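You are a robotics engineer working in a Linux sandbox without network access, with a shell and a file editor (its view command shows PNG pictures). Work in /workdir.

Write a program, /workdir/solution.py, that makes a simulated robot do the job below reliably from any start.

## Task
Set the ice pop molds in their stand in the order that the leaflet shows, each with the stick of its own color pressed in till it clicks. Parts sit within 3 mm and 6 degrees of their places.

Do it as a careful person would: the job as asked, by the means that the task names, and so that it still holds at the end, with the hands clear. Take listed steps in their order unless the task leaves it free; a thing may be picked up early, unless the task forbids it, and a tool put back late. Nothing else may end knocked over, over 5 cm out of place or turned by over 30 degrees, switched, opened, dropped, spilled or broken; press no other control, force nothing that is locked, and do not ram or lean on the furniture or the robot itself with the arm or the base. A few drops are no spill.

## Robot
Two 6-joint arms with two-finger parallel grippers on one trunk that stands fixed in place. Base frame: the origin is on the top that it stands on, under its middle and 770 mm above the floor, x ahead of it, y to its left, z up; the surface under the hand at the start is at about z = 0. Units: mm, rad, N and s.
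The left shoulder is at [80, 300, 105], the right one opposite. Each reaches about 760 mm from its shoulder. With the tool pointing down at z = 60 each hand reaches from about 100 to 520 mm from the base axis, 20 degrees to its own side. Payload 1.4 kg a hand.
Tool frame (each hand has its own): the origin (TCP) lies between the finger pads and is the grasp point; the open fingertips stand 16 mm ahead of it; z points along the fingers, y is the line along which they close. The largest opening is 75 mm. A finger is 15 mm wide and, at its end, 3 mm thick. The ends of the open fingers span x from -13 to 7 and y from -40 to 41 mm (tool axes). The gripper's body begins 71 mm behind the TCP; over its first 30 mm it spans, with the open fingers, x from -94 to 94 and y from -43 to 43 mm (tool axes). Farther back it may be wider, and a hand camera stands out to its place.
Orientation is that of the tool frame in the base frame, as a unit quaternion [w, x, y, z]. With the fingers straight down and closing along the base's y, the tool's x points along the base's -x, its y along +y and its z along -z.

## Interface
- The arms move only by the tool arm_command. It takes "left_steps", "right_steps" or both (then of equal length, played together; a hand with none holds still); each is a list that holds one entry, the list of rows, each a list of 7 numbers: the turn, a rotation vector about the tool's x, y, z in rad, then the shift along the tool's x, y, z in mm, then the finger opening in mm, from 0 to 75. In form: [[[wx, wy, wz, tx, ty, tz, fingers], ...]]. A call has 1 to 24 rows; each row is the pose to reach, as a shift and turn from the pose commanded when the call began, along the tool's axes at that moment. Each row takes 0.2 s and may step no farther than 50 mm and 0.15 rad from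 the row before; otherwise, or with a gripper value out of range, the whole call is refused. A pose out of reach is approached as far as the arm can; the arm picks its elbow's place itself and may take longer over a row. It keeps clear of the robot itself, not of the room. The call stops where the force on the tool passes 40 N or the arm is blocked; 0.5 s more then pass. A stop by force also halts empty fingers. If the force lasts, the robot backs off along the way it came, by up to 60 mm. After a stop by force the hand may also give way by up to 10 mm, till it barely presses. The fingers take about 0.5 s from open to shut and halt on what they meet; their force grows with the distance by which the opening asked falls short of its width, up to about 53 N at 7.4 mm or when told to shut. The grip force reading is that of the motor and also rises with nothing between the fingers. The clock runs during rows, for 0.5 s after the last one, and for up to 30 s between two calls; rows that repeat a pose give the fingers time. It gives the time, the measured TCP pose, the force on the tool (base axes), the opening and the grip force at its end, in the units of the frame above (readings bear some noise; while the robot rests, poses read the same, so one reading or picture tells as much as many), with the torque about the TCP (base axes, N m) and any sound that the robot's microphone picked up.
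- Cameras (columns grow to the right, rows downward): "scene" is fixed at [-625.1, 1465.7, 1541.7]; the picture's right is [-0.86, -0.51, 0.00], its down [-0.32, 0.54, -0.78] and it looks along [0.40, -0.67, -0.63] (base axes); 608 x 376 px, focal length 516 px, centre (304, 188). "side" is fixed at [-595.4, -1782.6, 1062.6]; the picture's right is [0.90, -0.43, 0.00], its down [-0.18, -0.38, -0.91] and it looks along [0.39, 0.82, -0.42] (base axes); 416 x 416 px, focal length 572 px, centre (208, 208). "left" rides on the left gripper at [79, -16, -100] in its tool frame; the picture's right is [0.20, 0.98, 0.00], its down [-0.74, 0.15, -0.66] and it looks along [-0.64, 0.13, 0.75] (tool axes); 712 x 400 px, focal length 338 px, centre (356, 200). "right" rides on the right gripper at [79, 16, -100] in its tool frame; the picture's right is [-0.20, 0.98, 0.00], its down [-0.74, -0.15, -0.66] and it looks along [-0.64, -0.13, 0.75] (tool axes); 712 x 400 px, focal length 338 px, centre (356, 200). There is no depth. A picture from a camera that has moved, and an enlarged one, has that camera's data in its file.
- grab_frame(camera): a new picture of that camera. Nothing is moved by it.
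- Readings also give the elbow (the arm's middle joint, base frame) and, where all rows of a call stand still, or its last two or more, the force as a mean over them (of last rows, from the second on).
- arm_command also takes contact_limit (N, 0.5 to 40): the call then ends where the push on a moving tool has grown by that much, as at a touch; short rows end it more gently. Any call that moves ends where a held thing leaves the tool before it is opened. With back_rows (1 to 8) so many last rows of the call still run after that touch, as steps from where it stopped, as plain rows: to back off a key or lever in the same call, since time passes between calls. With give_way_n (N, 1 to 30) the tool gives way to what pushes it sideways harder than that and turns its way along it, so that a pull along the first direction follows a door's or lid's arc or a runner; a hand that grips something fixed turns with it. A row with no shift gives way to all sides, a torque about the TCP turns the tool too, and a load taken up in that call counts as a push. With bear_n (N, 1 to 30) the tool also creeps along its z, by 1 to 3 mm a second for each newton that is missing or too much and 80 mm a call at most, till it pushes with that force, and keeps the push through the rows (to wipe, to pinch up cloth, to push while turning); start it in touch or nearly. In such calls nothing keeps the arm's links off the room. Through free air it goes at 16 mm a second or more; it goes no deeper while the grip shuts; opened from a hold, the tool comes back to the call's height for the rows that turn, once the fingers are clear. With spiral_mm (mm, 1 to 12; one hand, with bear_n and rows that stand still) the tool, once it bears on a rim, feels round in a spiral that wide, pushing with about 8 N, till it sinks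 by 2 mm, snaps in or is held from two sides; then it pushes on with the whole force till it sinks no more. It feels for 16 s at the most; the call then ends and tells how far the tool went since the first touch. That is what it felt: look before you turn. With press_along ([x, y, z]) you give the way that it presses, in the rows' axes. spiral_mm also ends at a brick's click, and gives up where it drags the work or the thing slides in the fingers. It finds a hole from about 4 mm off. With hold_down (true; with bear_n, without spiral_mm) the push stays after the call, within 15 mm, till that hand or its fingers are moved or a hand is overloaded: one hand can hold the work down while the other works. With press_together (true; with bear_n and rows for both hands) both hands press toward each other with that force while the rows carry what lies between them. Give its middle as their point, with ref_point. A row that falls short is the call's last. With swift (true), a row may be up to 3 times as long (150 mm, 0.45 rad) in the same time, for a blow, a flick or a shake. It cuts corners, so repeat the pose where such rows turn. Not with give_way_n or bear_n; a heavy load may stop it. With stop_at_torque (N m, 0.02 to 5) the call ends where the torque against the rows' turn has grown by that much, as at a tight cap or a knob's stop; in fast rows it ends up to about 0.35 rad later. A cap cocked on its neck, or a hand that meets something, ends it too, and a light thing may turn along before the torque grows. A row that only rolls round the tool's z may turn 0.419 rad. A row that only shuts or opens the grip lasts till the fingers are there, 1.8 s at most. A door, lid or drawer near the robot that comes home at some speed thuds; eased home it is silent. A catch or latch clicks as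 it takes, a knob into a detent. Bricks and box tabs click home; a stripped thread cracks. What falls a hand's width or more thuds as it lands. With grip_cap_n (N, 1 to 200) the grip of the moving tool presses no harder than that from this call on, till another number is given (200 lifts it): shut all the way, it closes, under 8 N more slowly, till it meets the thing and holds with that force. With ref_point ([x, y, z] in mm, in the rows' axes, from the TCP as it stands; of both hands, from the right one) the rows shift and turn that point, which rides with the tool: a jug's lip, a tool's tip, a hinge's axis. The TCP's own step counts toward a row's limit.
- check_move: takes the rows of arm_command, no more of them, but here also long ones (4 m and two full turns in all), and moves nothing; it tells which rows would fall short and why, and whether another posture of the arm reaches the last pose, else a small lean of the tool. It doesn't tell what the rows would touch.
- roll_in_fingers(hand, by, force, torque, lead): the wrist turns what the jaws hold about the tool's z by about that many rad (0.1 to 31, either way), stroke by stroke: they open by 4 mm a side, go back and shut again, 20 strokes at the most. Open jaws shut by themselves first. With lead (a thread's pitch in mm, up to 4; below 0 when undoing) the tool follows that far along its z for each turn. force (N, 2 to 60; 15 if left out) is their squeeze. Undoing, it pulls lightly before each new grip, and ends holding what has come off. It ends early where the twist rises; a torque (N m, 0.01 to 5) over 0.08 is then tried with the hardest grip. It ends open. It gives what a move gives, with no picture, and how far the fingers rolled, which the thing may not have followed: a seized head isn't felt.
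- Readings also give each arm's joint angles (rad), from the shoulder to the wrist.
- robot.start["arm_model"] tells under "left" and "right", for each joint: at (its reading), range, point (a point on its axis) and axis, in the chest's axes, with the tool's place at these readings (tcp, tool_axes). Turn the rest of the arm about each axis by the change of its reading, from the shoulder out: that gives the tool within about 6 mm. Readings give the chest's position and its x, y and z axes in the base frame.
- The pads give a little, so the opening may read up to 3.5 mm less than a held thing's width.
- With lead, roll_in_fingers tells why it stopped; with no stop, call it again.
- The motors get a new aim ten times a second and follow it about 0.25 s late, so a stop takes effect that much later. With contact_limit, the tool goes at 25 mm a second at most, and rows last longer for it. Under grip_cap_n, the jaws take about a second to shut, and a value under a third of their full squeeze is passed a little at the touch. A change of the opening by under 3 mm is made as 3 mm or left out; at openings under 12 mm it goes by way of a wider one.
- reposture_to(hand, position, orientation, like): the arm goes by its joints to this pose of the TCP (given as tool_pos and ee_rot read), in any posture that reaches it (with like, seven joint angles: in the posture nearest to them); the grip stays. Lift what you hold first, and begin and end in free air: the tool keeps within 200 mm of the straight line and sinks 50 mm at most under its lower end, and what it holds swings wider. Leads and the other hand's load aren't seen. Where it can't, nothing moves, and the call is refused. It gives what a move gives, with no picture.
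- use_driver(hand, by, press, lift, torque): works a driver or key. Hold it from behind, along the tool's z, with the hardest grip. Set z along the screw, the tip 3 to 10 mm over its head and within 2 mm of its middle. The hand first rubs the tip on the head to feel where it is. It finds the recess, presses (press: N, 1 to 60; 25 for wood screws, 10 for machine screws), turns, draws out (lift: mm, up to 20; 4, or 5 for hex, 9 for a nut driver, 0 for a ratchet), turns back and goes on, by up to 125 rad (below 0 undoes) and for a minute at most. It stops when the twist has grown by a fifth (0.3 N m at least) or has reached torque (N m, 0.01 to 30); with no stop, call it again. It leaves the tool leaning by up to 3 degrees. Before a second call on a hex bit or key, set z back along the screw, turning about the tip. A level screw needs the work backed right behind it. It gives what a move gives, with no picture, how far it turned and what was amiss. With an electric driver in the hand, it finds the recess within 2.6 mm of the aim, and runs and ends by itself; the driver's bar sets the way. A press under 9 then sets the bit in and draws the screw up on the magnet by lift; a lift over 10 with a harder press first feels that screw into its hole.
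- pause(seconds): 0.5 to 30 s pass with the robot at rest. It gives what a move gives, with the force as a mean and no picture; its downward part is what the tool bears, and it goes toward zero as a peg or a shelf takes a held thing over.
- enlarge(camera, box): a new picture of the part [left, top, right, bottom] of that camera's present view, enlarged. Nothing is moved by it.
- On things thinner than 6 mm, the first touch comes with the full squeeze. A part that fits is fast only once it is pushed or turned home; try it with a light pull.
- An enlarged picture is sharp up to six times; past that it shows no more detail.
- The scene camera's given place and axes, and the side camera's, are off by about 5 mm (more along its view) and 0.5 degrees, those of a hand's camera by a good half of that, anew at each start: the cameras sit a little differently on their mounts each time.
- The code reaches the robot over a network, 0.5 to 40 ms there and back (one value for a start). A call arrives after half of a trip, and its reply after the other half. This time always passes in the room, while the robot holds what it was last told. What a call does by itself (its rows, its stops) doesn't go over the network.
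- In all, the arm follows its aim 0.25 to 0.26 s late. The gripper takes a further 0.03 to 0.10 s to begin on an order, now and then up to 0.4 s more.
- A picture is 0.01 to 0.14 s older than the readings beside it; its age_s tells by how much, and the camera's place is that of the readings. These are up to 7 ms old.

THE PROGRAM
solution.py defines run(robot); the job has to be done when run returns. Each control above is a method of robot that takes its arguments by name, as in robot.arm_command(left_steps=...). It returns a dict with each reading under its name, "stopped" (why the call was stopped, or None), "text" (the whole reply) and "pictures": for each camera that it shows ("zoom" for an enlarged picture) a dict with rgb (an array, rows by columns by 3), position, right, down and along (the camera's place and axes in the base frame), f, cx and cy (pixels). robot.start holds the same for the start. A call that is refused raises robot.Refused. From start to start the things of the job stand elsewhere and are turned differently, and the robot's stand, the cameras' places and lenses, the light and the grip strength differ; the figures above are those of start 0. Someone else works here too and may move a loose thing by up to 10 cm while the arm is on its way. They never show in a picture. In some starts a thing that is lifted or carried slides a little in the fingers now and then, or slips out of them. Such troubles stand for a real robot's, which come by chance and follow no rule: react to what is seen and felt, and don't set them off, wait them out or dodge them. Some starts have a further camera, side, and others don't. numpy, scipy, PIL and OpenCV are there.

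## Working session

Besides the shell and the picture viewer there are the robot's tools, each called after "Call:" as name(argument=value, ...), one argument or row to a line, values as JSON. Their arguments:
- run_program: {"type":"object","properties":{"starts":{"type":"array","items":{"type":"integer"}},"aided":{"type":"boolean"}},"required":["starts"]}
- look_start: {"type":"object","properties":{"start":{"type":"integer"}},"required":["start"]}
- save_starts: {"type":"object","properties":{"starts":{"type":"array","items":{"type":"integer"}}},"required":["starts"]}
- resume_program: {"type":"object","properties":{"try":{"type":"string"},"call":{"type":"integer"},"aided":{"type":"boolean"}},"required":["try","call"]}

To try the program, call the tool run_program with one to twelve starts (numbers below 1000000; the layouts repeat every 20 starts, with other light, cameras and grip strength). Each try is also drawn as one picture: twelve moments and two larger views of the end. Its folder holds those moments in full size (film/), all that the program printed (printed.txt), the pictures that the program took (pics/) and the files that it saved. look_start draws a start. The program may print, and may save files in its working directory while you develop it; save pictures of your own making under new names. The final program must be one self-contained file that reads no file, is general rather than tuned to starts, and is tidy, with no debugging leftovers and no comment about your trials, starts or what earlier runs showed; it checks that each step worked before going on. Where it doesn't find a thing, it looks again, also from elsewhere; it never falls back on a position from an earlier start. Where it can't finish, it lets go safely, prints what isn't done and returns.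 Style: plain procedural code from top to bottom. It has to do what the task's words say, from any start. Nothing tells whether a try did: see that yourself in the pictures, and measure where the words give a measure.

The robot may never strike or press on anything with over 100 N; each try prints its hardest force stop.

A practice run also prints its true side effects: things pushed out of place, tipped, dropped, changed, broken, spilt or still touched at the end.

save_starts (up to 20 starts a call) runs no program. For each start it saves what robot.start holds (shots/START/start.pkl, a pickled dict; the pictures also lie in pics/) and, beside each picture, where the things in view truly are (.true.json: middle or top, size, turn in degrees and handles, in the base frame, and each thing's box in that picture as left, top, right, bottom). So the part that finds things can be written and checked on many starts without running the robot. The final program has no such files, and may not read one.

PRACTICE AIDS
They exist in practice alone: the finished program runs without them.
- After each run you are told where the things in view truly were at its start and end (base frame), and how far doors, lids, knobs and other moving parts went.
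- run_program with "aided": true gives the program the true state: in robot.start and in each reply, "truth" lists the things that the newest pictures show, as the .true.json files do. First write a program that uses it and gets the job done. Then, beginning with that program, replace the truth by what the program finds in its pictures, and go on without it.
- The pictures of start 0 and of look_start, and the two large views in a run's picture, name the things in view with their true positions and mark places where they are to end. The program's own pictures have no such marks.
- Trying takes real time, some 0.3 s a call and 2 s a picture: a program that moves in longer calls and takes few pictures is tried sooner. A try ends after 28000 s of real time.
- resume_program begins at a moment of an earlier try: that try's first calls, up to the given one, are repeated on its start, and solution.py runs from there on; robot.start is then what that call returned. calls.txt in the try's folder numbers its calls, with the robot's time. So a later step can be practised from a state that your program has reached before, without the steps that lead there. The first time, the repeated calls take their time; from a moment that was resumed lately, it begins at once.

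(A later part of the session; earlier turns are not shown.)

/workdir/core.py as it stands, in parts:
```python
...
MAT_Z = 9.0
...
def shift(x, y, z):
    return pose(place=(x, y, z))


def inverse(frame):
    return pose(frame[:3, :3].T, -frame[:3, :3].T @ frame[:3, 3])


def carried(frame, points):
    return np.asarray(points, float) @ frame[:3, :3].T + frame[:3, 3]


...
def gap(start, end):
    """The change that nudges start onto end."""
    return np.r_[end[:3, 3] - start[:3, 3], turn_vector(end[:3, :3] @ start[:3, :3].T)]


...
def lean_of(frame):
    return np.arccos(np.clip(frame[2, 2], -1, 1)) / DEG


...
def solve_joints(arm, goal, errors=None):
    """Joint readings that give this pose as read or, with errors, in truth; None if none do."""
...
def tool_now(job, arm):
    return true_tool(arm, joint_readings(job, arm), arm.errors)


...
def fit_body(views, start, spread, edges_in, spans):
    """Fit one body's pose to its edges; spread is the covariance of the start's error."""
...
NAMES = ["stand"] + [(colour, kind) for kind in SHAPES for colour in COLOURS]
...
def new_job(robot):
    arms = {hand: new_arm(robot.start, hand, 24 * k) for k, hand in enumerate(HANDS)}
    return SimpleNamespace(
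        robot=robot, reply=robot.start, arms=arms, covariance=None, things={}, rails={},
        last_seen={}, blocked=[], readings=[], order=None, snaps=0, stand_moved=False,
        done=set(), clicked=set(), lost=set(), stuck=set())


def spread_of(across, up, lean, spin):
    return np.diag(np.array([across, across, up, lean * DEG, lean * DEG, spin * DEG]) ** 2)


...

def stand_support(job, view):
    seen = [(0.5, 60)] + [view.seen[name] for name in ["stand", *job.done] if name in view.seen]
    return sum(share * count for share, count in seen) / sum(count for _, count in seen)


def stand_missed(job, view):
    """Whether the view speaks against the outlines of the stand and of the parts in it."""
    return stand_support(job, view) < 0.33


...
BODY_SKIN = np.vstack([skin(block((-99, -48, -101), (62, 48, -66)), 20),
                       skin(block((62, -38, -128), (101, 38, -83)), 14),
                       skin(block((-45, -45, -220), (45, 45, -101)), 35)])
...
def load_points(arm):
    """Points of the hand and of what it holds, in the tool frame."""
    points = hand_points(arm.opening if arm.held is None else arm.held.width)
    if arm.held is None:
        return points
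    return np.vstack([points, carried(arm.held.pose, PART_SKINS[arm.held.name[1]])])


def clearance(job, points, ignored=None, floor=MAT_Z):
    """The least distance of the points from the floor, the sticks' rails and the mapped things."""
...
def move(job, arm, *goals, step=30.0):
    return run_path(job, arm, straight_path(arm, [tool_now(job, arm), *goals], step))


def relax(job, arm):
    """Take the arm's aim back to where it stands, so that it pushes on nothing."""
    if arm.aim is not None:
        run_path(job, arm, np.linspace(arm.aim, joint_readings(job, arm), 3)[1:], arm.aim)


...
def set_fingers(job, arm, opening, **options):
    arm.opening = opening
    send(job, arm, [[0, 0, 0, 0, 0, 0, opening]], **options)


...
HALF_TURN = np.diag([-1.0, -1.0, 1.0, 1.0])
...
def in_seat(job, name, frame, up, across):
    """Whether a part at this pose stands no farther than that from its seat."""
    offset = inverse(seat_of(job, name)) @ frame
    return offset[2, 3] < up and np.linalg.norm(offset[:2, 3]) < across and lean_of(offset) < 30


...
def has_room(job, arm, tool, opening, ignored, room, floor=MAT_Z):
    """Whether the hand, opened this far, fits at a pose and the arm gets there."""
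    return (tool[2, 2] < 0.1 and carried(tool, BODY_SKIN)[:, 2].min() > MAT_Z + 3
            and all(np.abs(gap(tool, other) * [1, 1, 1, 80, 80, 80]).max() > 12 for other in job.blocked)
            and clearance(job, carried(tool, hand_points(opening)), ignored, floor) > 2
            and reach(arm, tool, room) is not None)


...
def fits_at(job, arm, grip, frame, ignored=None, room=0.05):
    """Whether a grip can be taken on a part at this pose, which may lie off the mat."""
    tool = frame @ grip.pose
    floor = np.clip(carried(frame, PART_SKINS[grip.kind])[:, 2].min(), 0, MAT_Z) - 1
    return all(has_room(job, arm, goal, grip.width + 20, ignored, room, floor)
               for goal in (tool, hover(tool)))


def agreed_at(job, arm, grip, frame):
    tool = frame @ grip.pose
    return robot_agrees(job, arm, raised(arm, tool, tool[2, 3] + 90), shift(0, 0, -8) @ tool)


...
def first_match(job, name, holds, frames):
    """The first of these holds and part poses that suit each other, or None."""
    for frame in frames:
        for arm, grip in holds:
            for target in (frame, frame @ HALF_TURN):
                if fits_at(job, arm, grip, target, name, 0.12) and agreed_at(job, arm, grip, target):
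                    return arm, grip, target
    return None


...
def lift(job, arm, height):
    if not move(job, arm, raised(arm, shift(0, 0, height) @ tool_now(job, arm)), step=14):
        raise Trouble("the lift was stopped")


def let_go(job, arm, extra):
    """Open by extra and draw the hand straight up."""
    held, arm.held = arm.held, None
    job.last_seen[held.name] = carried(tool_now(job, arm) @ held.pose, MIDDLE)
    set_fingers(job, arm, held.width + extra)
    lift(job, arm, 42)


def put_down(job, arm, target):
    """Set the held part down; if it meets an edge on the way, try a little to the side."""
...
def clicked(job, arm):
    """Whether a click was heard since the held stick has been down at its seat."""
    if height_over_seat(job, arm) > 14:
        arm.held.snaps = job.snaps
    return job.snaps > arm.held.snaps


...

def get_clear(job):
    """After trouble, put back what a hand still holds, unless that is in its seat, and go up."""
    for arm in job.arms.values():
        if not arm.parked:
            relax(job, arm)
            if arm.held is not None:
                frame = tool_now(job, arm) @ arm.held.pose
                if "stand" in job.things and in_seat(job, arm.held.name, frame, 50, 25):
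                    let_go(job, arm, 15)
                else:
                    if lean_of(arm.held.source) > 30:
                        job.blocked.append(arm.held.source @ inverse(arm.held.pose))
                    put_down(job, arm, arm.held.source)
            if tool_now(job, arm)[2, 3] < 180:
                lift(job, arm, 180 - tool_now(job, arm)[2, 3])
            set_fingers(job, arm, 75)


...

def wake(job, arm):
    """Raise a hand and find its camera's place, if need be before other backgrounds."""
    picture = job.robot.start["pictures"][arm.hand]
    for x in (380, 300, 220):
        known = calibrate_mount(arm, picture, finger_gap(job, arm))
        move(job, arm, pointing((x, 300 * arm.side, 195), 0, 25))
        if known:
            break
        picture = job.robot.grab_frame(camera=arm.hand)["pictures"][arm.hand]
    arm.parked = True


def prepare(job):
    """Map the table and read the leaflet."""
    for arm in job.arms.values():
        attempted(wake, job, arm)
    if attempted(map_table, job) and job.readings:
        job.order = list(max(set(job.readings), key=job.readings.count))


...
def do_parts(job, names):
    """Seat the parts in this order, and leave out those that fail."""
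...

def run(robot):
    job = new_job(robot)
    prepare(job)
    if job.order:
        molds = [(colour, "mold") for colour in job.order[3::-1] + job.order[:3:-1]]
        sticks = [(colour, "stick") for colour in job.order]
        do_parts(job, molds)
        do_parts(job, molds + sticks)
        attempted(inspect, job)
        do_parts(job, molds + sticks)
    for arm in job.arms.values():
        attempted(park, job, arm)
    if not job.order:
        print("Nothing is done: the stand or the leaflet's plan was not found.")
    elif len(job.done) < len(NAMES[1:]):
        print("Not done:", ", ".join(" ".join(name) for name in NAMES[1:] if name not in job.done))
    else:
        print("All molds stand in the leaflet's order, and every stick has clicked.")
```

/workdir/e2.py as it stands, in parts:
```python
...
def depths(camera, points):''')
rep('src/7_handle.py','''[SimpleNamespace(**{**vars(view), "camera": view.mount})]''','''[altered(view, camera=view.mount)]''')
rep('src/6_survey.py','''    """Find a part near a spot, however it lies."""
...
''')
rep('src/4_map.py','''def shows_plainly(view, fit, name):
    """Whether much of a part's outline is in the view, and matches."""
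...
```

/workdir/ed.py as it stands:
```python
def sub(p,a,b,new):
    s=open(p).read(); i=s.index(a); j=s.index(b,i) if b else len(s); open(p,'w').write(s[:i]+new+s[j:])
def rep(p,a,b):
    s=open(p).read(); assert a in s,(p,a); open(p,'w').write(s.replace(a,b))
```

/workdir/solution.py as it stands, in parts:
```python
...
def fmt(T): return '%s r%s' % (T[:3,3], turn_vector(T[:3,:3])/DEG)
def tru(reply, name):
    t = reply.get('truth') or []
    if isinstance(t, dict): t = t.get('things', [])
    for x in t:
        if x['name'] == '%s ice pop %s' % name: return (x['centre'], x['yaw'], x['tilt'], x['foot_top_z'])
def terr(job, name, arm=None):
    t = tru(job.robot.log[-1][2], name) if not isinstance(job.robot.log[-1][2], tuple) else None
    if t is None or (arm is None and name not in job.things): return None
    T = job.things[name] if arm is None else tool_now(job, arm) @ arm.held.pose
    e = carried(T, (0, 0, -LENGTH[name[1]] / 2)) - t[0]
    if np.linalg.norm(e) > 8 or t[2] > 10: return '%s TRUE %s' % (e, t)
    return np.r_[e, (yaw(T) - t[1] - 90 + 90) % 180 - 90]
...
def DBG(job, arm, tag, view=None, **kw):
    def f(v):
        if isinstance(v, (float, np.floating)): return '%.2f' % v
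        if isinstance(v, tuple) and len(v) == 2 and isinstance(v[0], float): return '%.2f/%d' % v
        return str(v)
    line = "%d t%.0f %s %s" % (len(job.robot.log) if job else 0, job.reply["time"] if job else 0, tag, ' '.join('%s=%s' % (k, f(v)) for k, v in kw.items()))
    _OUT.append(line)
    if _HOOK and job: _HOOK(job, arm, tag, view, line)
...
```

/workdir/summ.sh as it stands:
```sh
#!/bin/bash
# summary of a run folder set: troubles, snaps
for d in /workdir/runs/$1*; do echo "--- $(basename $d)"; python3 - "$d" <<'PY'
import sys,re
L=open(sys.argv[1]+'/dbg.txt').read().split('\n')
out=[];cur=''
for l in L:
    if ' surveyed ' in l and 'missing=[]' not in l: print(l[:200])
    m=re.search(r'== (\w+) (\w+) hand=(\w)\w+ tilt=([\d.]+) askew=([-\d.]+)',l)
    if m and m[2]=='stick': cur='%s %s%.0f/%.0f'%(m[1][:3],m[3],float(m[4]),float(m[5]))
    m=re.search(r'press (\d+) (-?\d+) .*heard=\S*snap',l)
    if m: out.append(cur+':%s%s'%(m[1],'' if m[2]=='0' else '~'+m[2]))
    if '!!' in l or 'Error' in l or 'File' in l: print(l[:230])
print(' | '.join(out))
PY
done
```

Call:
run_program(
  starts=[10,14,17,8],
  aided=true,
)

```text
start 10: the program ran to its end; ended at 537 s after 442 calls; force stops 0; side effects: none; picture: runs/040_start10/film.png
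truly, at the start (base frame, mm): red ice pop mold middle [315.0, 230.0, 53.0], turned -90.0 degrees; orange ice pop mold middle [237.0, 380.0, 53.0], turned -90.0 degrees; yellow ice pop mold middle [393.0, 305.0, 53.0], turned -90.0 degrees; green ice pop mold middle [237.0, 230.0, 53.0], turned -90.0 degrees; teal ice pop mold middle [315.0, 380.0, 53.0], turned -90.0 degrees; blue ice pop mold middle [393.0, 230.0, 53.0], turned -90.0 degrees; purple ice pop mold middle [237.0, 305.0, 53.0], turned -90.0 degrees; pink ice pop mold middle [393.0, 380.0, 53.0], turned -90.0 degrees; red ice pop stick middle [237.0, -360.0, 66.0], turned -90.0 degrees; orange ice pop stick middle [392.0, -285.0, 66.0], turned -90.0 degrees; yellow ice pop stick middle [316.0, -210.0, 66.0], turned -90.0 degrees; green ice pop stick middle [392.0, -360.0, 66.0], turned -90.0 degrees; teal ice pop stick middle [236.0, -210.0, 66.0], turned -90.0 degrees; blue ice pop stick middle [316.0, -360.0, 66.0], turned -90.0 degrees; purple ice pop stick middle [392.0, -210.0, 66.0], turned -90.0 degrees; pink ice pop stick middle [237.0, -285.0, 66.0], turned -90.0 degrees
truly, at the end (base frame, mm): red ice pop mold middle [355.0, 109.0, 61.0], turned -92.0 degrees; orange ice pop mold middle [355.0, 42.0, 61.0], turned -89.0 degrees; yellow ice pop mold middle [355.0, -23.0, 61.0], turned -90.0 degrees; green ice pop mold middle [355.0, -89.0, 61.0], turned -90.0 degrees; teal ice pop mold middle [294.0, 110.0, 61.0], turned -90.0 degrees; blue ice pop mold middle [295.0, 43.0, 61.0], turned -90.0 degrees; purple ice pop mold middle [295.0, -23.0, 61.0], turned -91.0 degrees; pink ice pop mold middle [295.0, -88.0, 61.0], turned -90.0 degrees; red ice pop stick middle [355.0, 109.0,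 96.0], turned -93.0 degrees; orange ice pop stick middle [355.0, 43.0, 96.0], turned -88.0 degrees; yellow ice pop stick middle [355.0, -23.0, 96.0], turned -90.0 degrees; green ice pop stick middle [355.0, -89.0, 96.0], turned -89.0 degrees; teal ice pop stick middle [294.0, 109.0, 96.0], turned -90.0 degrees; blue ice pop stick middle [295.0, 43.0, 96.0], turned -90.0 degrees; purple ice pop stick middle [295.0, -23.0, 97.0], turned -90.0 degrees; pink ice pop stick middle [295.0, -88.0, 96.0], turned -91.0 degrees
All molds stand in the leaflet's order, and every stick has clicked.

start 14: the program ran to its end; ended at 597 s after 501 calls; force stops 0; side effects: none; picture: runs/040_start14/film.png
truly, at the start (base frame, mm): red ice pop mold middle [315.0, 230.0, 53.0], turned -90.0 degrees; orange ice pop mold middle [237.0, 380.0, 53.0], turned -90.0 degrees; yellow ice pop mold middle [393.0, 305.0, 53.0], turned -90.0 degrees; green ice pop mold middle [237.0, 230.0, 53.0], turned -90.0 degrees; teal ice pop mold middle [315.0, 380.0, 53.0], turned -90.0 degrees; blue ice pop mold middle [393.0, 230.0, 53.0], turned -90.0 degrees; purple ice pop mold middle [237.0, 305.0, 53.0], turned -90.0 degrees; pink ice pop mold middle [393.0, 380.0, 53.0], turned -90.0 degrees; red ice pop stick middle [237.0, -360.0, 66.0], turned -90.0 degrees; orange ice pop stick middle [393.0, -285.0, 66.0], turned -91.0 degrees; yellow ice pop stick middle [316.0, -210.0, 66.0], turned -90.0 degrees; green ice pop stick middle [392.0, -360.0, 66.0], turned -90.0 degrees; teal ice pop stick middle [236.0, -210.0, 66.0], turned -90.0 degrees; blue ice pop stick middle [316.0, -360.0, 66.0], turned -90.0 degrees; purple ice pop stick middle [392.0, -210.0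, 66.0], turned -90.0 degrees; pink ice pop stick middle [237.0, -285.0, 66.0], turned -90.0 degrees
truly, at the end (base frame, mm): red ice pop mold middle [355.0, 109.0, 61.0], turned -90.0 degrees; orange ice pop mold middle [355.0, 43.0, 61.0], turned -90.0 degrees; yellow ice pop mold middle [356.0, -23.0, 61.0], turned -91.0 degrees; green ice pop mold middle [356.0, -89.0, 61.0], turned -90.0 degrees; teal ice pop mold middle [296.0, 110.0, 61.0], turned -90.0 degrees; blue ice pop mold middle [295.0, 43.0, 61.0], turned -90.0 degrees; purple ice pop mold middle [295.0, -23.0, 61.0], turned -90.0 degrees; pink ice pop mold middle [296.0, -89.0, 61.0], turned -91.0 degrees; red ice pop stick middle [355.0, 109.0, 96.0], turned -88.0 degrees; orange ice pop stick middle [355.0, 43.0, 96.0], turned -90.0 degrees; yellow ice pop stick middle [356.0, -24.0, 96.0], turned -90.0 degrees; green ice pop stick middle [356.0, -89.0, 96.0], turned -91.0 degrees; teal ice pop stick middle [296.0, 110.0, 97.0], turned -90.0 degrees; blue ice pop stick middle [295.0, 43.0, 97.0], turned -89.0 degrees; purple ice pop stick middle [295.0, -24.0, 96.0], turned -90.0 degrees; pink ice pop stick middle [296.0, -89.0, 96.0], turned -90.0 degrees
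All molds stand in the leaflet's order, and every stick has clicked.

start 17: the program ran to its end; ended at 578 s after 500 calls; force stops 0; side effects: none; picture: runs/040_start17/film.png
truly, at the start (base frame, mm): red ice pop mold middle [315.0, 230.0, 53.0], turned -90.0 degrees; orange ice pop mold middle [237.0, 380.0, 53.0], turned -90.0 degrees; yellow ice pop mold middle [393.0, 305.0, 53.0], turned -90.0 degrees; green ice pop mold middle [237.0, 230.0, 53.0], turned -90.0 degrees; teal ice pop mold middle [315.0, 380.0, 53.0], turned -90.0 degrees; blue ice pop mold middle [393.0, 230.0, 53.0], turned -90.0 degrees; purple ice pop mold middle [237.0, 305.0, 53.0], turned -90.0 degrees; pink ice pop mold middle [393.0, 380.0, 53.0], turned -90.0 degrees; red ice pop stick middle [237.0, -360.0, 66.0], turned -90.0 degrees; orange ice pop stick middle [392.0, -285.0, 66.0], turned -90.0 degrees; yellow ice pop stick middle [316.0, -210.0, 66.0], turned -90.0 degrees; green ice pop stick middle [392.0, -360.0, 66.0], turned -90.0 degrees; teal ice pop stick middle [236.0, -210.0, 66.0], turned -90.0 degrees; blue ice pop stick middle [316.0, -360.0, 66.0], turned -90.0 degrees; purple ice pop stick middle [392.0, -210.0, 66.0], turned -90.0 degrees; pink ice pop stick middle [237.0, -285.0, 66.0], turned -90.0 degrees
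truly, at the end (base frame, mm): red ice pop mold middle [355.0, 109.0, 61.0], turned -91.0 degrees; orange ice pop mold middle [354.0, 43.0, 61.0], turned -90.0 degrees; yellow ice pop mold middle [355.0, -23.0, 61.0], turned -91.0 degrees; green ice pop mold middle [356.0, -89.0, 61.0], turned -90.0 degrees; teal ice pop mold middle [294.0, 109.0, 61.0], turned -90.0 degrees; blue ice pop mold middle [295.0, 43.0, 61.0], turned -90.0 degrees; purple ice pop mold middle [295.0, -22.0, 61.0], turned -90.0 degrees; pink ice pop mold middle [295.0, -88.0, 61.0], turned -89.0 degrees; red ice pop stick middle [355.0, 109.0, 97.0], turned -91.0 degrees; orange ice pop stick middle [354.0, 43.0, 96.0], turned -90.0 degrees; yellow ice pop stick middle [355.0, -24.0, 97.0], turned -90.0 degrees; green ice pop stick middle [356.0, -89.0, 97.0], turned -90.0 degrees; teal ice pop stick middle [294.0, 109.0, 96.0], turned -90.0 degrees; blue ice pop stick middle [295.0, 43.0, 96.0], turned -91.0 degrees; purple ice pop stick middle [295.0, -23.0, 97.0], turned -92.0 degrees; pink ice pop stick middle [295.0, -88.0, 97.0], turned -90.0 degrees
All molds stand in the leaflet's order, and every stick has clicked.

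start 8: the program ran to its end; ended at 574 s after 491 calls; force stops 0; side effects: none; picture: runs/040_start8/film.png
truly, at the start (base frame, mm): red ice pop mold middle [315.0, 230.0, 53.0], turned -90.0 degrees; orange ice pop mold middle [237.0, 380.0, 53.0], turned -90.0 degrees; yellow ice pop mold middle [393.0, 305.0, 53.0], turned -90.0 degrees; green ice pop mold middle [237.0, 230.0, 53.0], turned -90.0 degrees; teal ice pop mold middle [315.0, 380.0, 53.0], turned -90.0 degrees; blue ice pop mold middle [393.0, 230.0, 53.0], turned -90.0 degrees; purple ice pop mold middle [237.0, 305.0, 53.0], turned -90.0 degrees; pink ice pop mold middle [393.0, 380.0, 53.0], turned -90.0 degrees; red ice pop stick middle [237.0, -360.0, 66.0], turned -90.0 degrees; orange ice pop stick middle [392.0, -285.0, 66.0], turned -90.0 degrees; yellow ice pop stick middle [316.0, -210.0, 66.0], turned -90.0 degrees; green ice pop stick middle [392.0, -360.0, 66.0], turned -90.0 degrees; teal ice pop stick middle [236.0, -210.0, 66.0], turned -90.0 degrees; blue ice pop stick middle [316.0, -360.0, 66.0], turned -90.0 degrees; purple ice pop stick middle [392.0, -210.0, 66.0], turned -90.0 degrees; pink ice pop stick middle [237.0, -285.0, 66.0], turned -90.0 degrees
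truly, at the end (base frame, mm): red ice pop mold middle [354.0, 108.0, 61.0], turned -91.0 degrees; orange ice pop mold middle [354.0, 42.0, 61.0], turned -90.0 degrees; yellow ice pop mold middle [355.0, -24.0, 61.0], turned -90.0 degrees; green ice pop mold middle [354.0, -89.0, 61.0], turned -90.0 degrees; teal ice pop mold middle [294.0, 109.0, 61.0], turned -91.0 degrees; blue ice pop mold middle [294.0, 44.0, 61.0], turned -90.0 degrees; purple ice pop mold middle [294.0, -24.0, 61.0], turned -90.0 degrees; pink ice pop mold middle [294.0, -89.0, 61.0], turned -90.0 degrees; red ice pop stick middle [354.0, 108.0, 96.0], turned -91.0 degrees; orange ice pop stick middle [354.0, 42.0, 97.0], turned -88.0 degrees; yellow ice pop stick middle [355.0, -24.0, 96.0], turned -89.0 degrees; green ice pop stick middle [354.0, -88.0, 96.0], turned -90.0 degrees; teal ice pop stick middle [294.0, 108.0, 96.0], turned -90.0 degrees; blue ice pop stick middle [294.0, 44.0, 96.0], turned -90.0 degrees; purple ice pop stick middle [294.0, -24.0, 97.0], turned -92.0 degrees; pink ice pop stick middle [294.0, -90.0, 97.0], turned -90.0 degrees
All molds stand in the leaflet's order, and every stick has clicked.
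```

```bash
cd /workdir && ./summ.sh 040; grep -c centre runs/040*/dbg.txt; grep -B3 -A4 centre runs/040_start14/dbg.txt | cut -c1-190 | head -30; cat runs/040_start14/printed.txt | head; grep -n "DBG" core.py | wc -l; awk 'length>100' core.py | grep -v DBG
```

```text
--- 040_start10
red r35/15:22 | ora r22/15:16 | yel r20/0:16 | gre r20/0:22 | tea r30/15:16 | pin r20/0:16
--- 040_start14
red r35/15:22 | yel r28/0:22~2 | gre r22/0:16 | tea r32/15:22 | blu r28/15:22~2 | pur r28/0:22 | pin r22/0:22
--- 040_start17
98 t121 !! seat_part (('red', 'mold'),): it slipped out of the fingers stop=stopped in row 4 (left hand): the held thing left the tool; the comman truth=([315.0, 230.0, 53.0], -91.0, 0, [9.0, 97.0])
red r35/15:16 | ora r30/0:22 | yel r22/0:10 | tea r30/15:22 | blu r22/15:22 | pur r20/0:22~-2 | pin r20/0:10
--- 040_start8
red r35/15:22 | ora r30/0:22~2 | yel r22/0:22 | gre r20/0:16 | tea r30/15:22 | blu r22/15:16 | pur r20/0:22~-4 | pin r20/0:22
runs/040_start10/dbg.txt:3
runs/040_start14/dbg.txt:8
runs/040_start17/dbg.txt:11
runs/040_start8/dbg.txt:7
206 t241 lowered h=27.94 err=[ 3.2  1.3 -1.   0. ]
208 t245 press 10 0 h0=28.11 h=24.55 F=[-2.8, -3.3, 8.8] heard=None stop=None truth=([354.0, 110.0, 124.0], -90.0, 1, [70.0, 178.0])
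210 t248 press 16 0 h0=27.12 h=9.64 F=[-1.2, -0.7, 12.3] heard=None stop=None truth=([355.0, 110.0, 110.0], -90.0, 1, [56.0, 163.0])
211 t249 centre h=11.44 aside=2.49
219 t258 press 16 0 h0=10.94 h=-3.81 F=[1.2, 1.1, 19.1] heard=None stop=None truth=([355.0, 110.0, 98.0], -91.0, 1, [45.0, 151.0])
221 t261 press 16 0 h0=0 h=-4.37 F=[-0.8, -1.7, 19.3] heard=None stop=None truth=([355.0, 110.0, 97.0], -91.0, 1, [44.0, 151.0])
223 t265 press 22 0 h0=0 h=-12.50 F=[-1.4, -0.5, 24.0] heard=snap stop=None truth=([355.0, 109.0, 96.0], -90.0, 1, [43.0, 150.0])
227 t268 seated seen=0.90/48 err=[ 1.2  0.8 -0.9 -1.9]
--
250 t296 press 16 0 h0=30.32 h=21.92 F=[-0.5, -0.1, 16.7] heard=None stop=None truth=([354.0, 43.0, 121.0], -90.0, 0, [68.0, 175.0])
252 t300 press 16 0 h0=23.19 h=20.44 F=[-2.4, -0.4, 18.3] heard=None stop=None truth=([354.0, 42.0, 120.0], -90.0, 1, [67.0, 173.0])
254 t303 press 22 0 h0=22.38 h=4.78 F=[-0.7, 1.0, 18.6] heard=None stop=None truth=([355.0, 43.0, 106.0], -90.0, 1, [52.0, 159.0])
255 t304 centre h=5.85 aside=0.81
263 t312 press 22 0 h0=6.28 h=-3.61 F=[0.0, 0.0, 18.4] heard=None stop=None truth=([354.0, 43.0, 98.0], -90.0, 0, [44.0, 151.0])
267 t316 seated seen=0.78/59 err=[ 0.8  1.7 -0.8 -0. ]
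269 t316 == yellow stick hand=right tilt=27.50 askew=0.00 width=22.00 height=8 flip=0.00 cost=7.50
271 t319 check seen=0.92/83 err=[ 3.   1.9 -0.3  1. ]
--
278 t327 inhand err=[ 2.3  2.2 -0.9  1.2] stand=0.41/54 mold=0.75/24 support=0.69
285 t333 entered h=-14.91 err=[ 2.3  3.1 -0.7  0.9]
286 t335 lowered h=7.31 err=[ 3.2  2.2 -0.5  0.7]
286 t335 centre h=7.31 aside=2.02
294 t342 press 10 0 h0=9.27 h=4.97 F=[-0.9, -0.3, 12.1] heard=None stop=None truth=([356.0, -24.0, 103.0], -91.0, 1, [50.0, 156.0])
295 t344 centre h=5.49 aside=0.90
303 t352 press 16 0 h0=8.41 h=0.10 F=[-0.7, -0.6, 15.3] heard=None stop=None truth=([355.0, -24.0, 99.0], -91.0, 1, [45.0, 152.0])
305 t355 press 16 0 h0=1.65 h=-0.61 F=[0.6, 2.8, 17.3] heard=None stop=None truth=([355.0, -24.0, 98.0], -91.0, 1, [45.0, 151.0])
307 t358 press 22 0 h0=0.94 h=-1.77 F=[-0.4, -0.7, 20.3] heard=None stop=None truth=([356.0, -25.0, 98.0], -91.0, 1, [44.0, 151.0])
308 t359 press 22 2 h=-3.40 F=[-0.9, -0.3, 21.3] heard=snap stop=None truth=([356.0, -24.0, 96.0], -89.0, 1, [43.0, 150.0])
--
332 t384 press 10 0 h0=27.06 h=24.89 F=[-0.4, -0.5, 13.8] heard=None stop=None truth=([355.0, -90.0, 124.0], -90.0, 1, [70.0, 178.0])
All molds stand in the leaflet's order, and every stick has clicked.
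24
            and all(np.abs(gap(tool, other) * [1, 1, 1, 80, 80, 80]).max() > 12 for other in job.blocked)
                if fits_at(job, arm, grip, target, name, 0.12) and agreed_at(job, arm, grip, target):
    share, frame = fit_body(from_hand, held.pose, spread_of(0.4, 0.4, 0.3, 0.3), edges_in, (4, 3, 3))
        if (name[1] == "mold" or name in job.clicked) and in_seat(job, name, job.things[name], 4, 4):
```

```bash
cd /workdir && cat > e3.py <<'E'
from ed import *
rep('src/7_handle.py','''    """Whether the hand, opened this far, fits at a pose and the arm gets there."""
    return (tool[2, 2] < 0.1 and carried(tool, BODY_SKIN)[:, 2].min() > MAT_Z + 3
            and all(np.abs(gap(tool, other) * [1, 1, 1, 80, 80, 80]).max() > 12 for other in job.blocked)
''','''    """Whether the hand, opened this far, fits at a pose and the arm gets there."""
    if any(np.abs(gap(tool, other) * [1, 1, 1, 80, 80, 80]).max() < 12 for other in job.blocked):
        return False
    return (tool[2, 2] < 0.1 and carried(tool, BODY_SKIN)[:, 2].min() > MAT_Z + 3
''')
rep('src/7_handle.py','''    for frame in frames:
        for arm, grip in holds:
            for target in (frame, frame @ HALF_TURN):
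                if fits_at(job, arm, grip, target, name, 0.12) and agreed_at(job, arm, grip, target):
                    return arm, grip, target
    return None''','''    for frame, (arm, grip) in product(frames, holds):
        for target in (frame, frame @ HALF_TURN):
            if fits_at(job, arm, grip, target, name, 0.12) and agreed_at(job, arm, grip, target):
                return arm, grip, target
    return None''')
rep('src/7_handle.py','''    share, frame = fit_body(from_hand, held.pose, spread_of(0.4, 0.4, 0.3, 0.3), edges_in, (4, 3, 3))''','''    share = fit_body(from_hand, held.pose, spread_of(0.4, 0.4, 0.3, 0.3), edges_in, (4, 3, 3))[0]''')
rep('src/7_handle.py','''        if (name[1] == "mold" or name in job.clicked) and in_seat(job, name, job.things[name], 4, 4):''','''        needs_click = name[1] == "stick" and name not in job.clicked
        if not needs_click and in_seat(job, name, job.things[name], 4, 4):''')
sub('src/7_handle.py','def get_clear(job):','def wake(job, arm):','''def put_back(job, arm):
    """Put the held part where it came from or, failing that, on whatever lies under it."""
    if lean_of(arm.held.source) > 30:
        job.blocked.append(arm.held.source @ inverse(arm.held.pose))
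    try:
        put_down(job, arm, arm.held.source)
    except Trouble:
        if arm.held is not None:
            goal = tool_now(job, arm)
            while (clearance(job, carried(goal, load_points(arm))) > 3
                   and solve_joints(arm, shift(0, 0, -2) @ goal, arm.errors) is not None):
                goal = shift(0, 0, -2) @ goal
            move(job, arm, goal, step=10)
            let_go(job, arm, 15)


def get_clear(job):
    """After trouble, put back what a hand still holds, unless that is in its seat, and go up."""
    for arm in job.arms.values():
        if not arm.parked:
            relax(job, arm)
            if arm.held is not None:
                frame = tool_now(job, arm) @ arm.held.pose
                if "stand" in job.things and in_seat(job, arm.held.name, frame, 50, 25):
                    let_go(job, arm, 15)
                else:
                    put_back(job, arm)
            if tool_now(job, arm)[2, 3] < 180:
                lift(job, arm, 180 - tool_now(job, arm)[2, 3])
            set_fingers(job, arm, 75)


def attempted(step, job, *details):
    """Run a step; if it or a fit in it fails, bring the hands to safety and give False."""
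    try:
        step(job, *details)
        return True
    except (Trouble, ValueError, cv2.error) as trouble:
        DBG(job, None, '!! %s %s: %r' % (step.__name__, details[:1] if details and isinstance(details[0], tuple) else '', trouble), stop=str(job.reply['stopped'])[:70], truth=details and isinstance(details[0], tuple) and tru(job.reply, details[0]))
        if details and details[0] in NAMES:
            job.troubles[details[0]] = trouble
        if step is not get_clear:
            attempted(get_clear, job)
        return False


''')
sub('src/7_handle.py','def run(robot):',None,'''def report(job):
    undone = [name for name in NAMES[1:] if name not in job.done]
    if not job.order:
        print("Nothing is done: the stand or the leaflet's plan was not found.")
    elif not undone:
        print("All molds stand in the leaflet's order, and every stick has clicked.")
    for name in undone if job.order else ():
        reason = f": {job.troubles[name]}" if name in job.troubles else ""
        print(f"Not done: the {name[0]} {name[1]}{reason}.")


def run(robot):
    job = new_job(robot)
    prepare(job)
    if job.order:
        molds = [(colour, "mold") for colour in job.order[3::-1] + job.order[:3:-1]]
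        sticks = [(colour, "stick") for colour in job.order]
        do_parts(job, molds)
        do_parts(job, molds + sticks)
        attempted(inspect, job)
        do_parts(job, molds + sticks)
    for arm in job.arms.values():
        attempted(park, job, arm)
    report(job)
''')
rep('src/4_map.py','''last_seen={}, blocked=[], readings=[], order=None, snaps=0, stand_moved=False,
        done=set(), clicked=set(), lost=set(), stuck=set())''','''last_seen={}, blocked=[], readings=[], order=None, snaps=0, stand_moved=False,
        done=set(), clicked=set(), lost=set(), stuck=set(), troubles={})''')
rep('src/4_map.py','''def stand_support(job, view):
''','''def stand_support(job, view):
    """How well the view matches the outlines of the stand and of the parts in it."""
''')
rep('src/4_map.py','''    """Whether the view speaks against the outlines of the stand and of the parts in it."""
''','')
E
python3 e3.py && cat > mkfinal.sh <<'E'
#!/bin/bash
cd /workdir; ./build.sh; grep -v '^ *DBG(' core.py > solution.py; python3 -c "import solution" && python3 undefined.py solution.py x; grep -n "DBG\|tru(\|terr(\|fmt(" solution.py; awk 'length>100' solution.py; wc solution.py
E
chmod +x mkfinal.sh; ./mkfinal.sh; python3 -m pyflakes solution.py 2>&1 | head; python3 -m pycodestyle --max-line-length=100 solution.py 2>&1 | head; cat undefined.py
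```

```text
unused: ['run']
 1932 10661 84600 solution.py
python3.13: No module named pyflakes
python3.13: No module named pycodestyle
# names that are read but never bound, and top-level names never used
import sys,symtable,builtins,re
src=open(sys.argv[1]).read(); top=symtable.symtable(src,'s','exec')
known={s.get_name() for s in top.get_symbols() if s.is_assigned() or s.is_imported() or s.is_namespace()}|set(dir(builtins))
bad=set()
def walk(t):
    for s in t.get_symbols():
        if s.is_global() and s.is_referenced() and s.get_name() not in known: bad.add((t.get_name(),s.get_name()))
    for c in t.get_children(): walk(c)
walk(top)
if bad: print('UNDEFINED',bad)
if len(sys.argv)>2:
    print('unused:',[n for n in known-set(dir(builtins)) if len(re.findall(r'\b%s\b'%n,src))<2])
sys.exit(bool(bad))
```

Call:
run_program(
  starts=[70,71,72,73,74,75],
)

```text
start 70: the program ran to its end; ended at 670 s after 576 calls; force stops 0; side effects: none; picture: runs/041_start70/film.png
truly, at the start (base frame, mm): red ice pop mold middle [315.0, 230.0, 53.0], turned -90.0 degrees; orange ice pop mold middle [237.0, 380.0, 53.0], turned -90.0 degrees; yellow ice pop mold middle [393.0, 305.0, 53.0], turned -90.0 degrees; green ice pop mold middle [237.0, 230.0, 53.0], turned -90.0 degrees; teal ice pop mold middle [315.0, 380.0, 53.0], turned -90.0 degrees; blue ice pop mold middle [393.0, 230.0, 53.0], turned -90.0 degrees; purple ice pop mold middle [237.0, 305.0, 53.0], turned -90.0 degrees; pink ice pop mold middle [393.0, 380.0, 53.0], turned -90.0 degrees; red ice pop stick middle [237.0, -360.0, 66.0], turned -90.0 degrees; orange ice pop stick middle [392.0, -285.0, 66.0], turned -90.0 degrees; yellow ice pop stick middle [316.0, -210.0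, 66.0], turned -90.0 degrees; green ice pop stick middle [392.0, -360.0, 66.0], turned -90.0 degrees; teal ice pop stick middle [236.0, -210.0, 66.0], turned -90.0 degrees; blue ice pop stick middle [316.0, -360.0, 66.0], turned -90.0 degrees; purple ice pop stick middle [392.0, -210.0, 66.0], turned -90.0 degrees; pink ice pop stick middle [237.0, -285.0, 66.0], turned -90.0 degrees
truly, at the end (base frame, mm): red ice pop mold middle [354.0, 108.0, 61.0], turned -90.0 degrees; orange ice pop mold middle [355.0, 42.0, 61.0], turned -91.0 degrees; yellow ice pop mold middle [354.0, -24.0, 61.0], turned -91.0 degrees; green ice pop mold middle [354.0, -89.0, 61.0], turned -90.0 degrees; teal ice pop mold middle [294.0, 108.0, 61.0], turned -90.0 degrees; blue ice pop mold middle [294.0, 42.0, 61.0], turned -90.0 degrees; purple ice pop mold middle [295.0, -23.0, 61.0], turned -90.0 degrees; pink ice pop mold middle [294.0, -90.0, 61.0], turned -90.0 degrees; red ice pop stick middle [354.0, 107.0, 97.0], turned -89.0 degrees; orange ice pop stick middle [355.0, 42.0, 96.0], turned -90.0 degrees; yellow ice pop stick middle [354.0, -24.0, 96.0], turned -90.0 degrees; green ice pop stick middle [354.0, -89.0, 97.0], turned -90.0 degrees; teal ice pop stick middle [294.0, 108.0, 96.0], turned -89.0 degrees; blue ice pop stick middle [294.0, 42.0, 97.0], turned -90.0 degrees; purple ice pop stick middle [295.0, -23.0, 96.0], turned -88.0 degrees; pink ice pop stick middle [294.0, -90.0, 96.0], turned -91.0 degrees
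All molds stand in the leaflet's order, and every stick has clicked.

start 71: the program ran to its end; ended at 576 s after 471 calls; force stops 0; side effects: none; picture: runs/041_start71/film.png
truly, at the start (base frame, mm): red ice pop mold middle [315.0, 230.0, 53.0], turned -90.0 degrees; orange ice pop mold middle [237.0, 380.0, 53.0], turned -90.0 degrees; yellow ice pop mold middle [393.0, 305.0, 53.0], turned -90.0 degrees; green ice pop mold middle [237.0, 230.0, 53.0], turned -90.0 degrees; teal ice pop mold middle [315.0, 380.0, 53.0], turned -90.0 degrees; blue ice pop mold middle [393.0, 230.0, 53.0], turned -90.0 degrees; purple ice pop mold middle [237.0, 305.0, 53.0], turned -90.0 degrees; pink ice pop mold middle [393.0, 380.0, 53.0], turned -90.0 degrees; red ice pop stick middle [237.0, -360.0, 66.0], turned -90.0 degrees; orange ice pop stick middle [392.0, -285.0, 66.0], turned -90.0 degrees; yellow ice pop stick middle [316.0, -210.0, 66.0], turned -90.0 degrees; green ice pop stick middle [392.0, -360.0, 66.0], turned -90.0 degrees; teal ice pop stick middle [236.0, -210.0, 66.0], turned -90.0 degrees; blue ice pop stick middle [316.0, -360.0, 66.0], turned -90.0 degrees; purple ice pop stick middle [392.0, -210.0, 66.0], turned -90.0 degrees; pink ice pop stick middle [237.0, -285.0, 66.0], turned -90.0 degrees
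truly, at the end (base frame, mm): red ice pop mold middle [355.0, 109.0, 61.0], turned -90.0 degrees; orange ice pop mold middle [356.0, 43.0, 61.0], turned -90.0 degrees; yellow ice pop mold middle [355.0, -22.0, 61.0], turned -89.0 degrees; green ice pop mold middle [356.0, -89.0, 61.0], turned -90.0 degrees; teal ice pop mold middle [295.0, 109.0, 61.0], turned -90.0 degrees; blue ice pop mold middle [295.0, 43.0, 61.0], turned -89.0 degrees; purple ice pop mold middle [295.0, -24.0, 61.0], turned -90.0 degrees; pink ice pop mold middle [295.0, -89.0, 61.0], turned -90.0 degrees; red ice pop stick middle [355.0, 110.0, 96.0], turned -87.0 degrees; orange ice pop stick middle [356.0, 42.0, 97.0], turned -91.0 degrees; yellow ice pop stick middle [355.0, -22.0, 96.0], turned -89.0 degrees; green ice pop stick middle [356.0, -89.0, 96.0], turned -91.0 degrees; teal ice pop stick middle [295.0, 109.0, 97.0], turned -91.0 degrees; blue ice pop stick middle [295.0, 43.0, 96.0], turned -91.0 degrees; purple ice pop stick middle [295.0, -23.0, 96.0], turned -91.0 degrees; pink ice pop stick middle [295.0, -89.0, 96.0], turned -89.0 degrees
All molds stand in the leaflet's order, and every stick has clicked.

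start 72: the program ran to its end; ended at 602 s after 503 calls; force stops 0; side effects: none; picture: runs/041_start72/film.png
truly, at the start (base frame, mm): red ice pop mold middle [315.0, 230.0, 53.0], turned -90.0 degrees; orange ice pop mold middle [237.0, 380.0, 53.0], turned -90.0 degrees; yellow ice pop mold middle [393.0, 305.0, 53.0], turned -90.0 degrees; green ice pop mold middle [237.0, 230.0, 53.0], turned -90.0 degrees; teal ice pop mold middle [315.0, 380.0, 53.0], turned -90.0 degrees; blue ice pop mold middle [393.0, 230.0, 53.0], turned -90.0 degrees; purple ice pop mold middle [237.0, 305.0, 53.0], turned -90.0 degrees; pink ice pop mold middle [393.0, 380.0, 53.0], turned -90.0 degrees; red ice pop stick middle [237.0, -360.0, 66.0], turned -90.0 degrees; orange ice pop stick middle [393.0, -285.0, 66.0], turned -90.0 degrees; yellow ice pop stick middle [316.0, -210.0, 66.0], turned -90.0 degrees; green ice pop stick middle [392.0, -360.0, 66.0], turned -90.0 degrees; teal ice pop stick middle [236.0, -210.0, 66.0], turned -90.0 degrees; blue ice pop stick middle [316.0, -360.0, 66.0], turned -90.0 degrees; purple ice pop stick middle [392.0, -210.0, 66.0], turned -90.0 degrees; pink ice pop stick middle [237.0, -285.0, 66.0], turned -90.0 degrees
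truly, at the end (base frame, mm): red ice pop mold middle [355.0, 108.0, 61.0], turned -90.0 degrees; orange ice pop mold middle [355.0, 42.0, 61.0], turned -90.0 degrees; yellow ice pop mold middle [355.0, -24.0, 61.0], turned -90.0 degrees; green ice pop mold middle [356.0, -89.0, 61.0], turned -90.0 degrees; teal ice pop mold middle [296.0, 108.0, 61.0], turned -91.0 degrees; blue ice pop mold middle [295.0, 42.0, 61.0], turned -91.0 degrees; purple ice pop mold middle [296.0, -22.0, 61.0], turned -90.0 degrees; pink ice pop mold middle [296.0, -89.0, 61.0], turned -90.0 degrees; red ice pop stick middle [355.0, 108.0, 97.0], turned -90.0 degrees; orange ice pop stick middle [355.0, 42.0, 96.0], turned -88.0 degrees; yellow ice pop stick middle [355.0, -23.0, 96.0], turned -89.0 degrees; green ice pop stick middle [356.0, -90.0, 96.0], turned -89.0 degrees; teal ice pop stick middle [296.0, 108.0, 96.0], turned -90.0 degrees; blue ice pop stick middle [295.0, 42.0, 97.0], turned -91.0 degrees; purple ice pop stick middle [296.0, -22.0, 96.0], turned -90.0 degrees; pink ice pop stick middle [296.0, -89.0, 96.0], turned -90.0 degrees
All molds stand in the leaflet's order, and every stick has clicked.

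start 73: the program ran to its end; ended at 548 s after 462 calls; force stops 1, the hardest at 40 N; side effects: none; picture: runs/041_start73/film.png
truly, at the start (base frame, mm): red ice pop mold middle [315.0, 230.0, 53.0], turned -90.0 degrees; orange ice pop mold middle [237.0, 380.0, 53.0], turned -90.0 degrees; yellow ice pop mold middle [393.0, 305.0, 53.0], turned -90.0 degrees; green ice pop mold middle [237.0, 230.0, 53.0], turned -90.0 degrees; teal ice pop mold middle [315.0, 380.0, 53.0], turned -90.0 degrees; blue ice pop mold middle [393.0, 230.0, 53.0], turned -90.0 degrees; purple ice pop mold middle [237.0, 305.0, 53.0], turned -90.0 degrees; pink ice pop mold middle [393.0, 380.0, 53.0], turned -90.0 degrees; red ice pop stick middle [237.0, -360.0, 66.0], turned -90.0 degrees; orange ice pop stick middle [392.0, -284.0, 66.0], turned -90.0 degrees; yellow ice pop stick middle [316.0, -210.0, 66.0], turned -90.0 degrees; green ice pop stick middle [392.0, -360.0, 66.0], turned -90.0 degrees; teal ice pop stick middle [236.0, -210.0, 66.0], turned -90.0 degrees; blue ice pop stick middle [316.0, -360.0, 66.0], turned -90.0 degrees; purple ice pop stick middle [392.0, -210.0, 66.0], turned -90.0 degrees; pink ice pop stick middle [237.0, -285.0, 66.0], turned -90.0 degrees
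truly, at the end (base frame, mm): red ice pop mold middle [354.0, 108.0, 61.0], turned -90.0 degrees; orange ice pop mold middle [354.0, 42.0, 61.0], turned -89.0 degrees; yellow ice pop mold middle [354.0, -24.0, 61.0], turned -90.0 degrees; green ice pop mold middle [355.0, -89.0, 61.0], turned -90.0 degrees; teal ice pop mold middle [294.0, 108.0, 61.0], turned -90.0 degrees; blue ice pop mold middle [294.0, 42.0, 61.0], turned -90.0 degrees; purple ice pop mold middle [294.0, -24.0, 61.0], turned -90.0 degrees; pink ice pop mold middle [294.0, -90.0, 61.0], turned -90.0 degrees; red ice pop stick middle [354.0, 108.0, 97.0], turned -90.0 degrees; orange ice pop stick middle [354.0, 41.0, 97.0], turned -89.0 degrees; yellow ice pop stick middle [354.0, -25.0, 97.0], turned -91.0 degrees; green ice pop stick middle [355.0, -89.0, 97.0], turned -91.0 degrees; teal ice pop stick middle [294.0, 107.0, 97.0], turned -91.0 degrees; blue ice pop stick middle [294.0, 42.0, 96.0], turned -89.0 degrees; purple ice pop stick middle [294.0, -25.0, 97.0], turned -88.0 degrees; pink ice pop stick middle [294.0, -91.0, 97.0], turned -92.0 degrees
All molds stand in the leaflet's order, and every stick has clicked.

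start 74: the program ran to its end; ended at 609 s after 518 calls; force stops 0; side effects: none; picture: runs/041_start74/film.png
truly, at the start (base frame, mm): red ice pop mold middle [315.0, 230.0, 53.0], turned -90.0 degrees; orange ice pop mold middle [237.0, 380.0, 53.0], turned -90.0 degrees; yellow ice pop mold middle [393.0, 305.0, 53.0], turned -90.0 degrees; green ice pop mold middle [237.0, 230.0, 53.0], turned -90.0 degrees; teal ice pop mold middle [315.0, 380.0, 53.0], turned -90.0 degrees; blue ice pop mold middle [393.0, 230.0, 53.0], turned -90.0 degrees; purple ice pop mold middle [237.0, 305.0, 53.0], turned -90.0 degrees; pink ice pop mold middle [393.0, 380.0, 53.0], turned -90.0 degrees; red ice pop stick middle [237.0, -360.0, 66.0], turned -90.0 degrees; orange ice pop stick middle [393.0, -285.0, 66.0], turned -91.0 degrees; yellow ice pop stick middle [316.0, -210.0, 66.0], turned -90.0 degrees; green ice pop stick middle [392.0, -360.0, 66.0], turned -90.0 degrees; teal ice pop stick middle [236.0, -210.0, 66.0], turned -90.0 degrees; blue ice pop stick middle [316.0, -360.0, 66.0], turned -90.0 degrees; purple ice pop stick middle [392.0, -210.0, 66.0], turned -90.0 degrees; pink ice pop stick middle [237.0, -285.0, 66.0], turned -90.0 degrees
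truly, at the end (base frame, mm): red ice pop mold middle [356.0, 109.0, 61.0], turned -90.0 degrees; orange ice pop mold middle [356.0, 43.0, 61.0], turned -90.0 degrees; yellow ice pop mold middle [356.0, -23.0, 61.0], turned -90.0 degrees; green ice pop mold middle [356.0, -89.0, 61.0], turned -90.0 degrees; teal ice pop mold middle [296.0, 109.0, 61.0], turned -90.0 degrees; blue ice pop mold middle [296.0, 43.0, 61.0], turned -90.0 degrees; purple ice pop mold middle [296.0, -23.0, 61.0], turned -90.0 degrees; pink ice pop mold middle [296.0, -89.0, 61.0], turned -90.0 degrees; red ice pop stick middle [356.0, 109.0, 96.0], turned -92.0 degrees; orange ice pop stick middle [356.0, 44.0, 96.0], turned -88.0 degrees; yellow ice pop stick middle [356.0, -23.0, 97.0], turned -92.0 degrees; green ice pop stick middle [356.0, -89.0, 97.0], turned -88.0 degrees; teal ice pop stick middle [296.0, 109.0, 96.0], turned -91.0 degrees; blue ice pop stick middle [296.0, 43.0, 96.0], turned -91.0 degrees; purple ice pop stick middle [296.0, -23.0, 96.0], turned -89.0 degrees; pink ice pop stick middle [296.0, -90.0, 96.0], turned -90.0 degrees
All molds stand in the leaflet's order, and every stick has clicked.

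start 75: the program ran to its end; ended at 771 s after 660 calls; force stops 0; side effects: none; picture: runs/041_start75/film.png
truly, at the start (base frame, mm): red ice pop mold middle [315.0, 230.0, 53.0], turned -90.0 degrees; orange ice pop mold middle [237.0, 380.0, 53.0], turned -90.0 degrees; yellow ice pop mold middle [393.0, 305.0, 53.0], turned -90.0 degrees; green ice pop mold middle [237.0, 230.0, 53.0], turned -90.0 degrees; teal ice pop mold middle [315.0, 380.0, 53.0], turned -90.0 degrees; blue ice pop mold middle [393.0, 230.0, 53.0], turned -90.0 degrees; purple ice pop mold middle [237.0, 305.0, 53.0], turned -90.0 degrees; pink ice pop mold middle [393.0, 380.0, 53.0], turned -90.0 degrees; red ice pop stick middle [237.0, -360.0, 66.0], turned -90.0 degrees; orange ice pop stick middle [392.0, -285.0, 66.0], turned -90.0 degrees; yellow ice pop stick middle [316.0, -210.0, 66.0], turned -90.0 degrees; green ice pop stick middle [392.0, -360.0, 66.0], turned -90.0 degrees; teal ice pop stick middle [236.0, -210.0, 66.0], turned -90.0 degrees; blue ice pop stick middle [316.0, -360.0, 66.0], turned -90.0 degrees; purple ice pop stick middle [392.0, -210.0, 66.0], turned -90.0 degrees; pink ice pop stick middle [237.0, -285.0, 66.0], turned -90.0 degrees
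truly, at the end (base frame, mm): red ice pop mold middle [355.0, 109.0, 61.0], turned -89.0 degrees; orange ice pop mold middle [355.0, 44.0, 61.0], turned -90.0 degrees; yellow ice pop mold middle [355.0, -22.0, 61.0], turned -90.0 degrees; green ice pop mold middle [356.0, -89.0, 61.0], turned -90.0 degrees; teal ice pop mold middle [296.0, 109.0, 61.0], turned -90.0 degrees; blue ice pop mold middle [295.0, 43.0, 61.0], turned -89.0 degrees; purple ice pop mold middle [296.0, -23.0, 61.0], turned -90.0 degrees; pink ice pop mold middle [295.0, -90.0, 61.0], turned -90.0 degrees; red ice pop stick middle [355.0, 109.0, 97.0], turned -89.0 degrees; orange ice pop stick middle [355.0, 43.0, 96.0], turned -90.0 degrees; yellow ice pop stick middle [355.0, -22.0, 96.0], turned -90.0 degrees; green ice pop stick middle [356.0, -89.0, 96.0], turned -90.0 degrees; teal ice pop stick middle [296.0, 108.0, 96.0], turned -89.0 degrees; blue ice pop stick middle [295.0, 44.0, 97.0], turned -91.0 degrees; purple ice pop stick middle [296.0, -23.0, 97.0], turned -91.0 degrees; pink ice pop stick middle [295.0, -90.0, 96.0], turned -90.0 degrees
All molds stand in the leaflet's order, and every stick has clicked.
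```

```bash
cd /workdir && cp solution.py final_v1.py && head -5 runs/041_start73/calls.txt | cut -c1-250; for s in 70 71 72 73 74 75; do echo "== $s"; grep -ci snap runs/041_start$s/calls.txt; grep -i "stop\|thud\|left the tool\|refus" runs/041_start$s/calls.txt | cut -c1-200 | head -8; done; ls runs/041_start73
```

```text
1 1.5 s arm_command
2 3.2 s arm_command
3 4.7 s arm_command
4 4.8 s grab_frame
5 6.4 s arm_command
== 70
0
== 71
0
== 72
0
== 73
0
== 74
0
== 75
0
calls.txt
film
film.png
pics
printed.txt
solution.py
```

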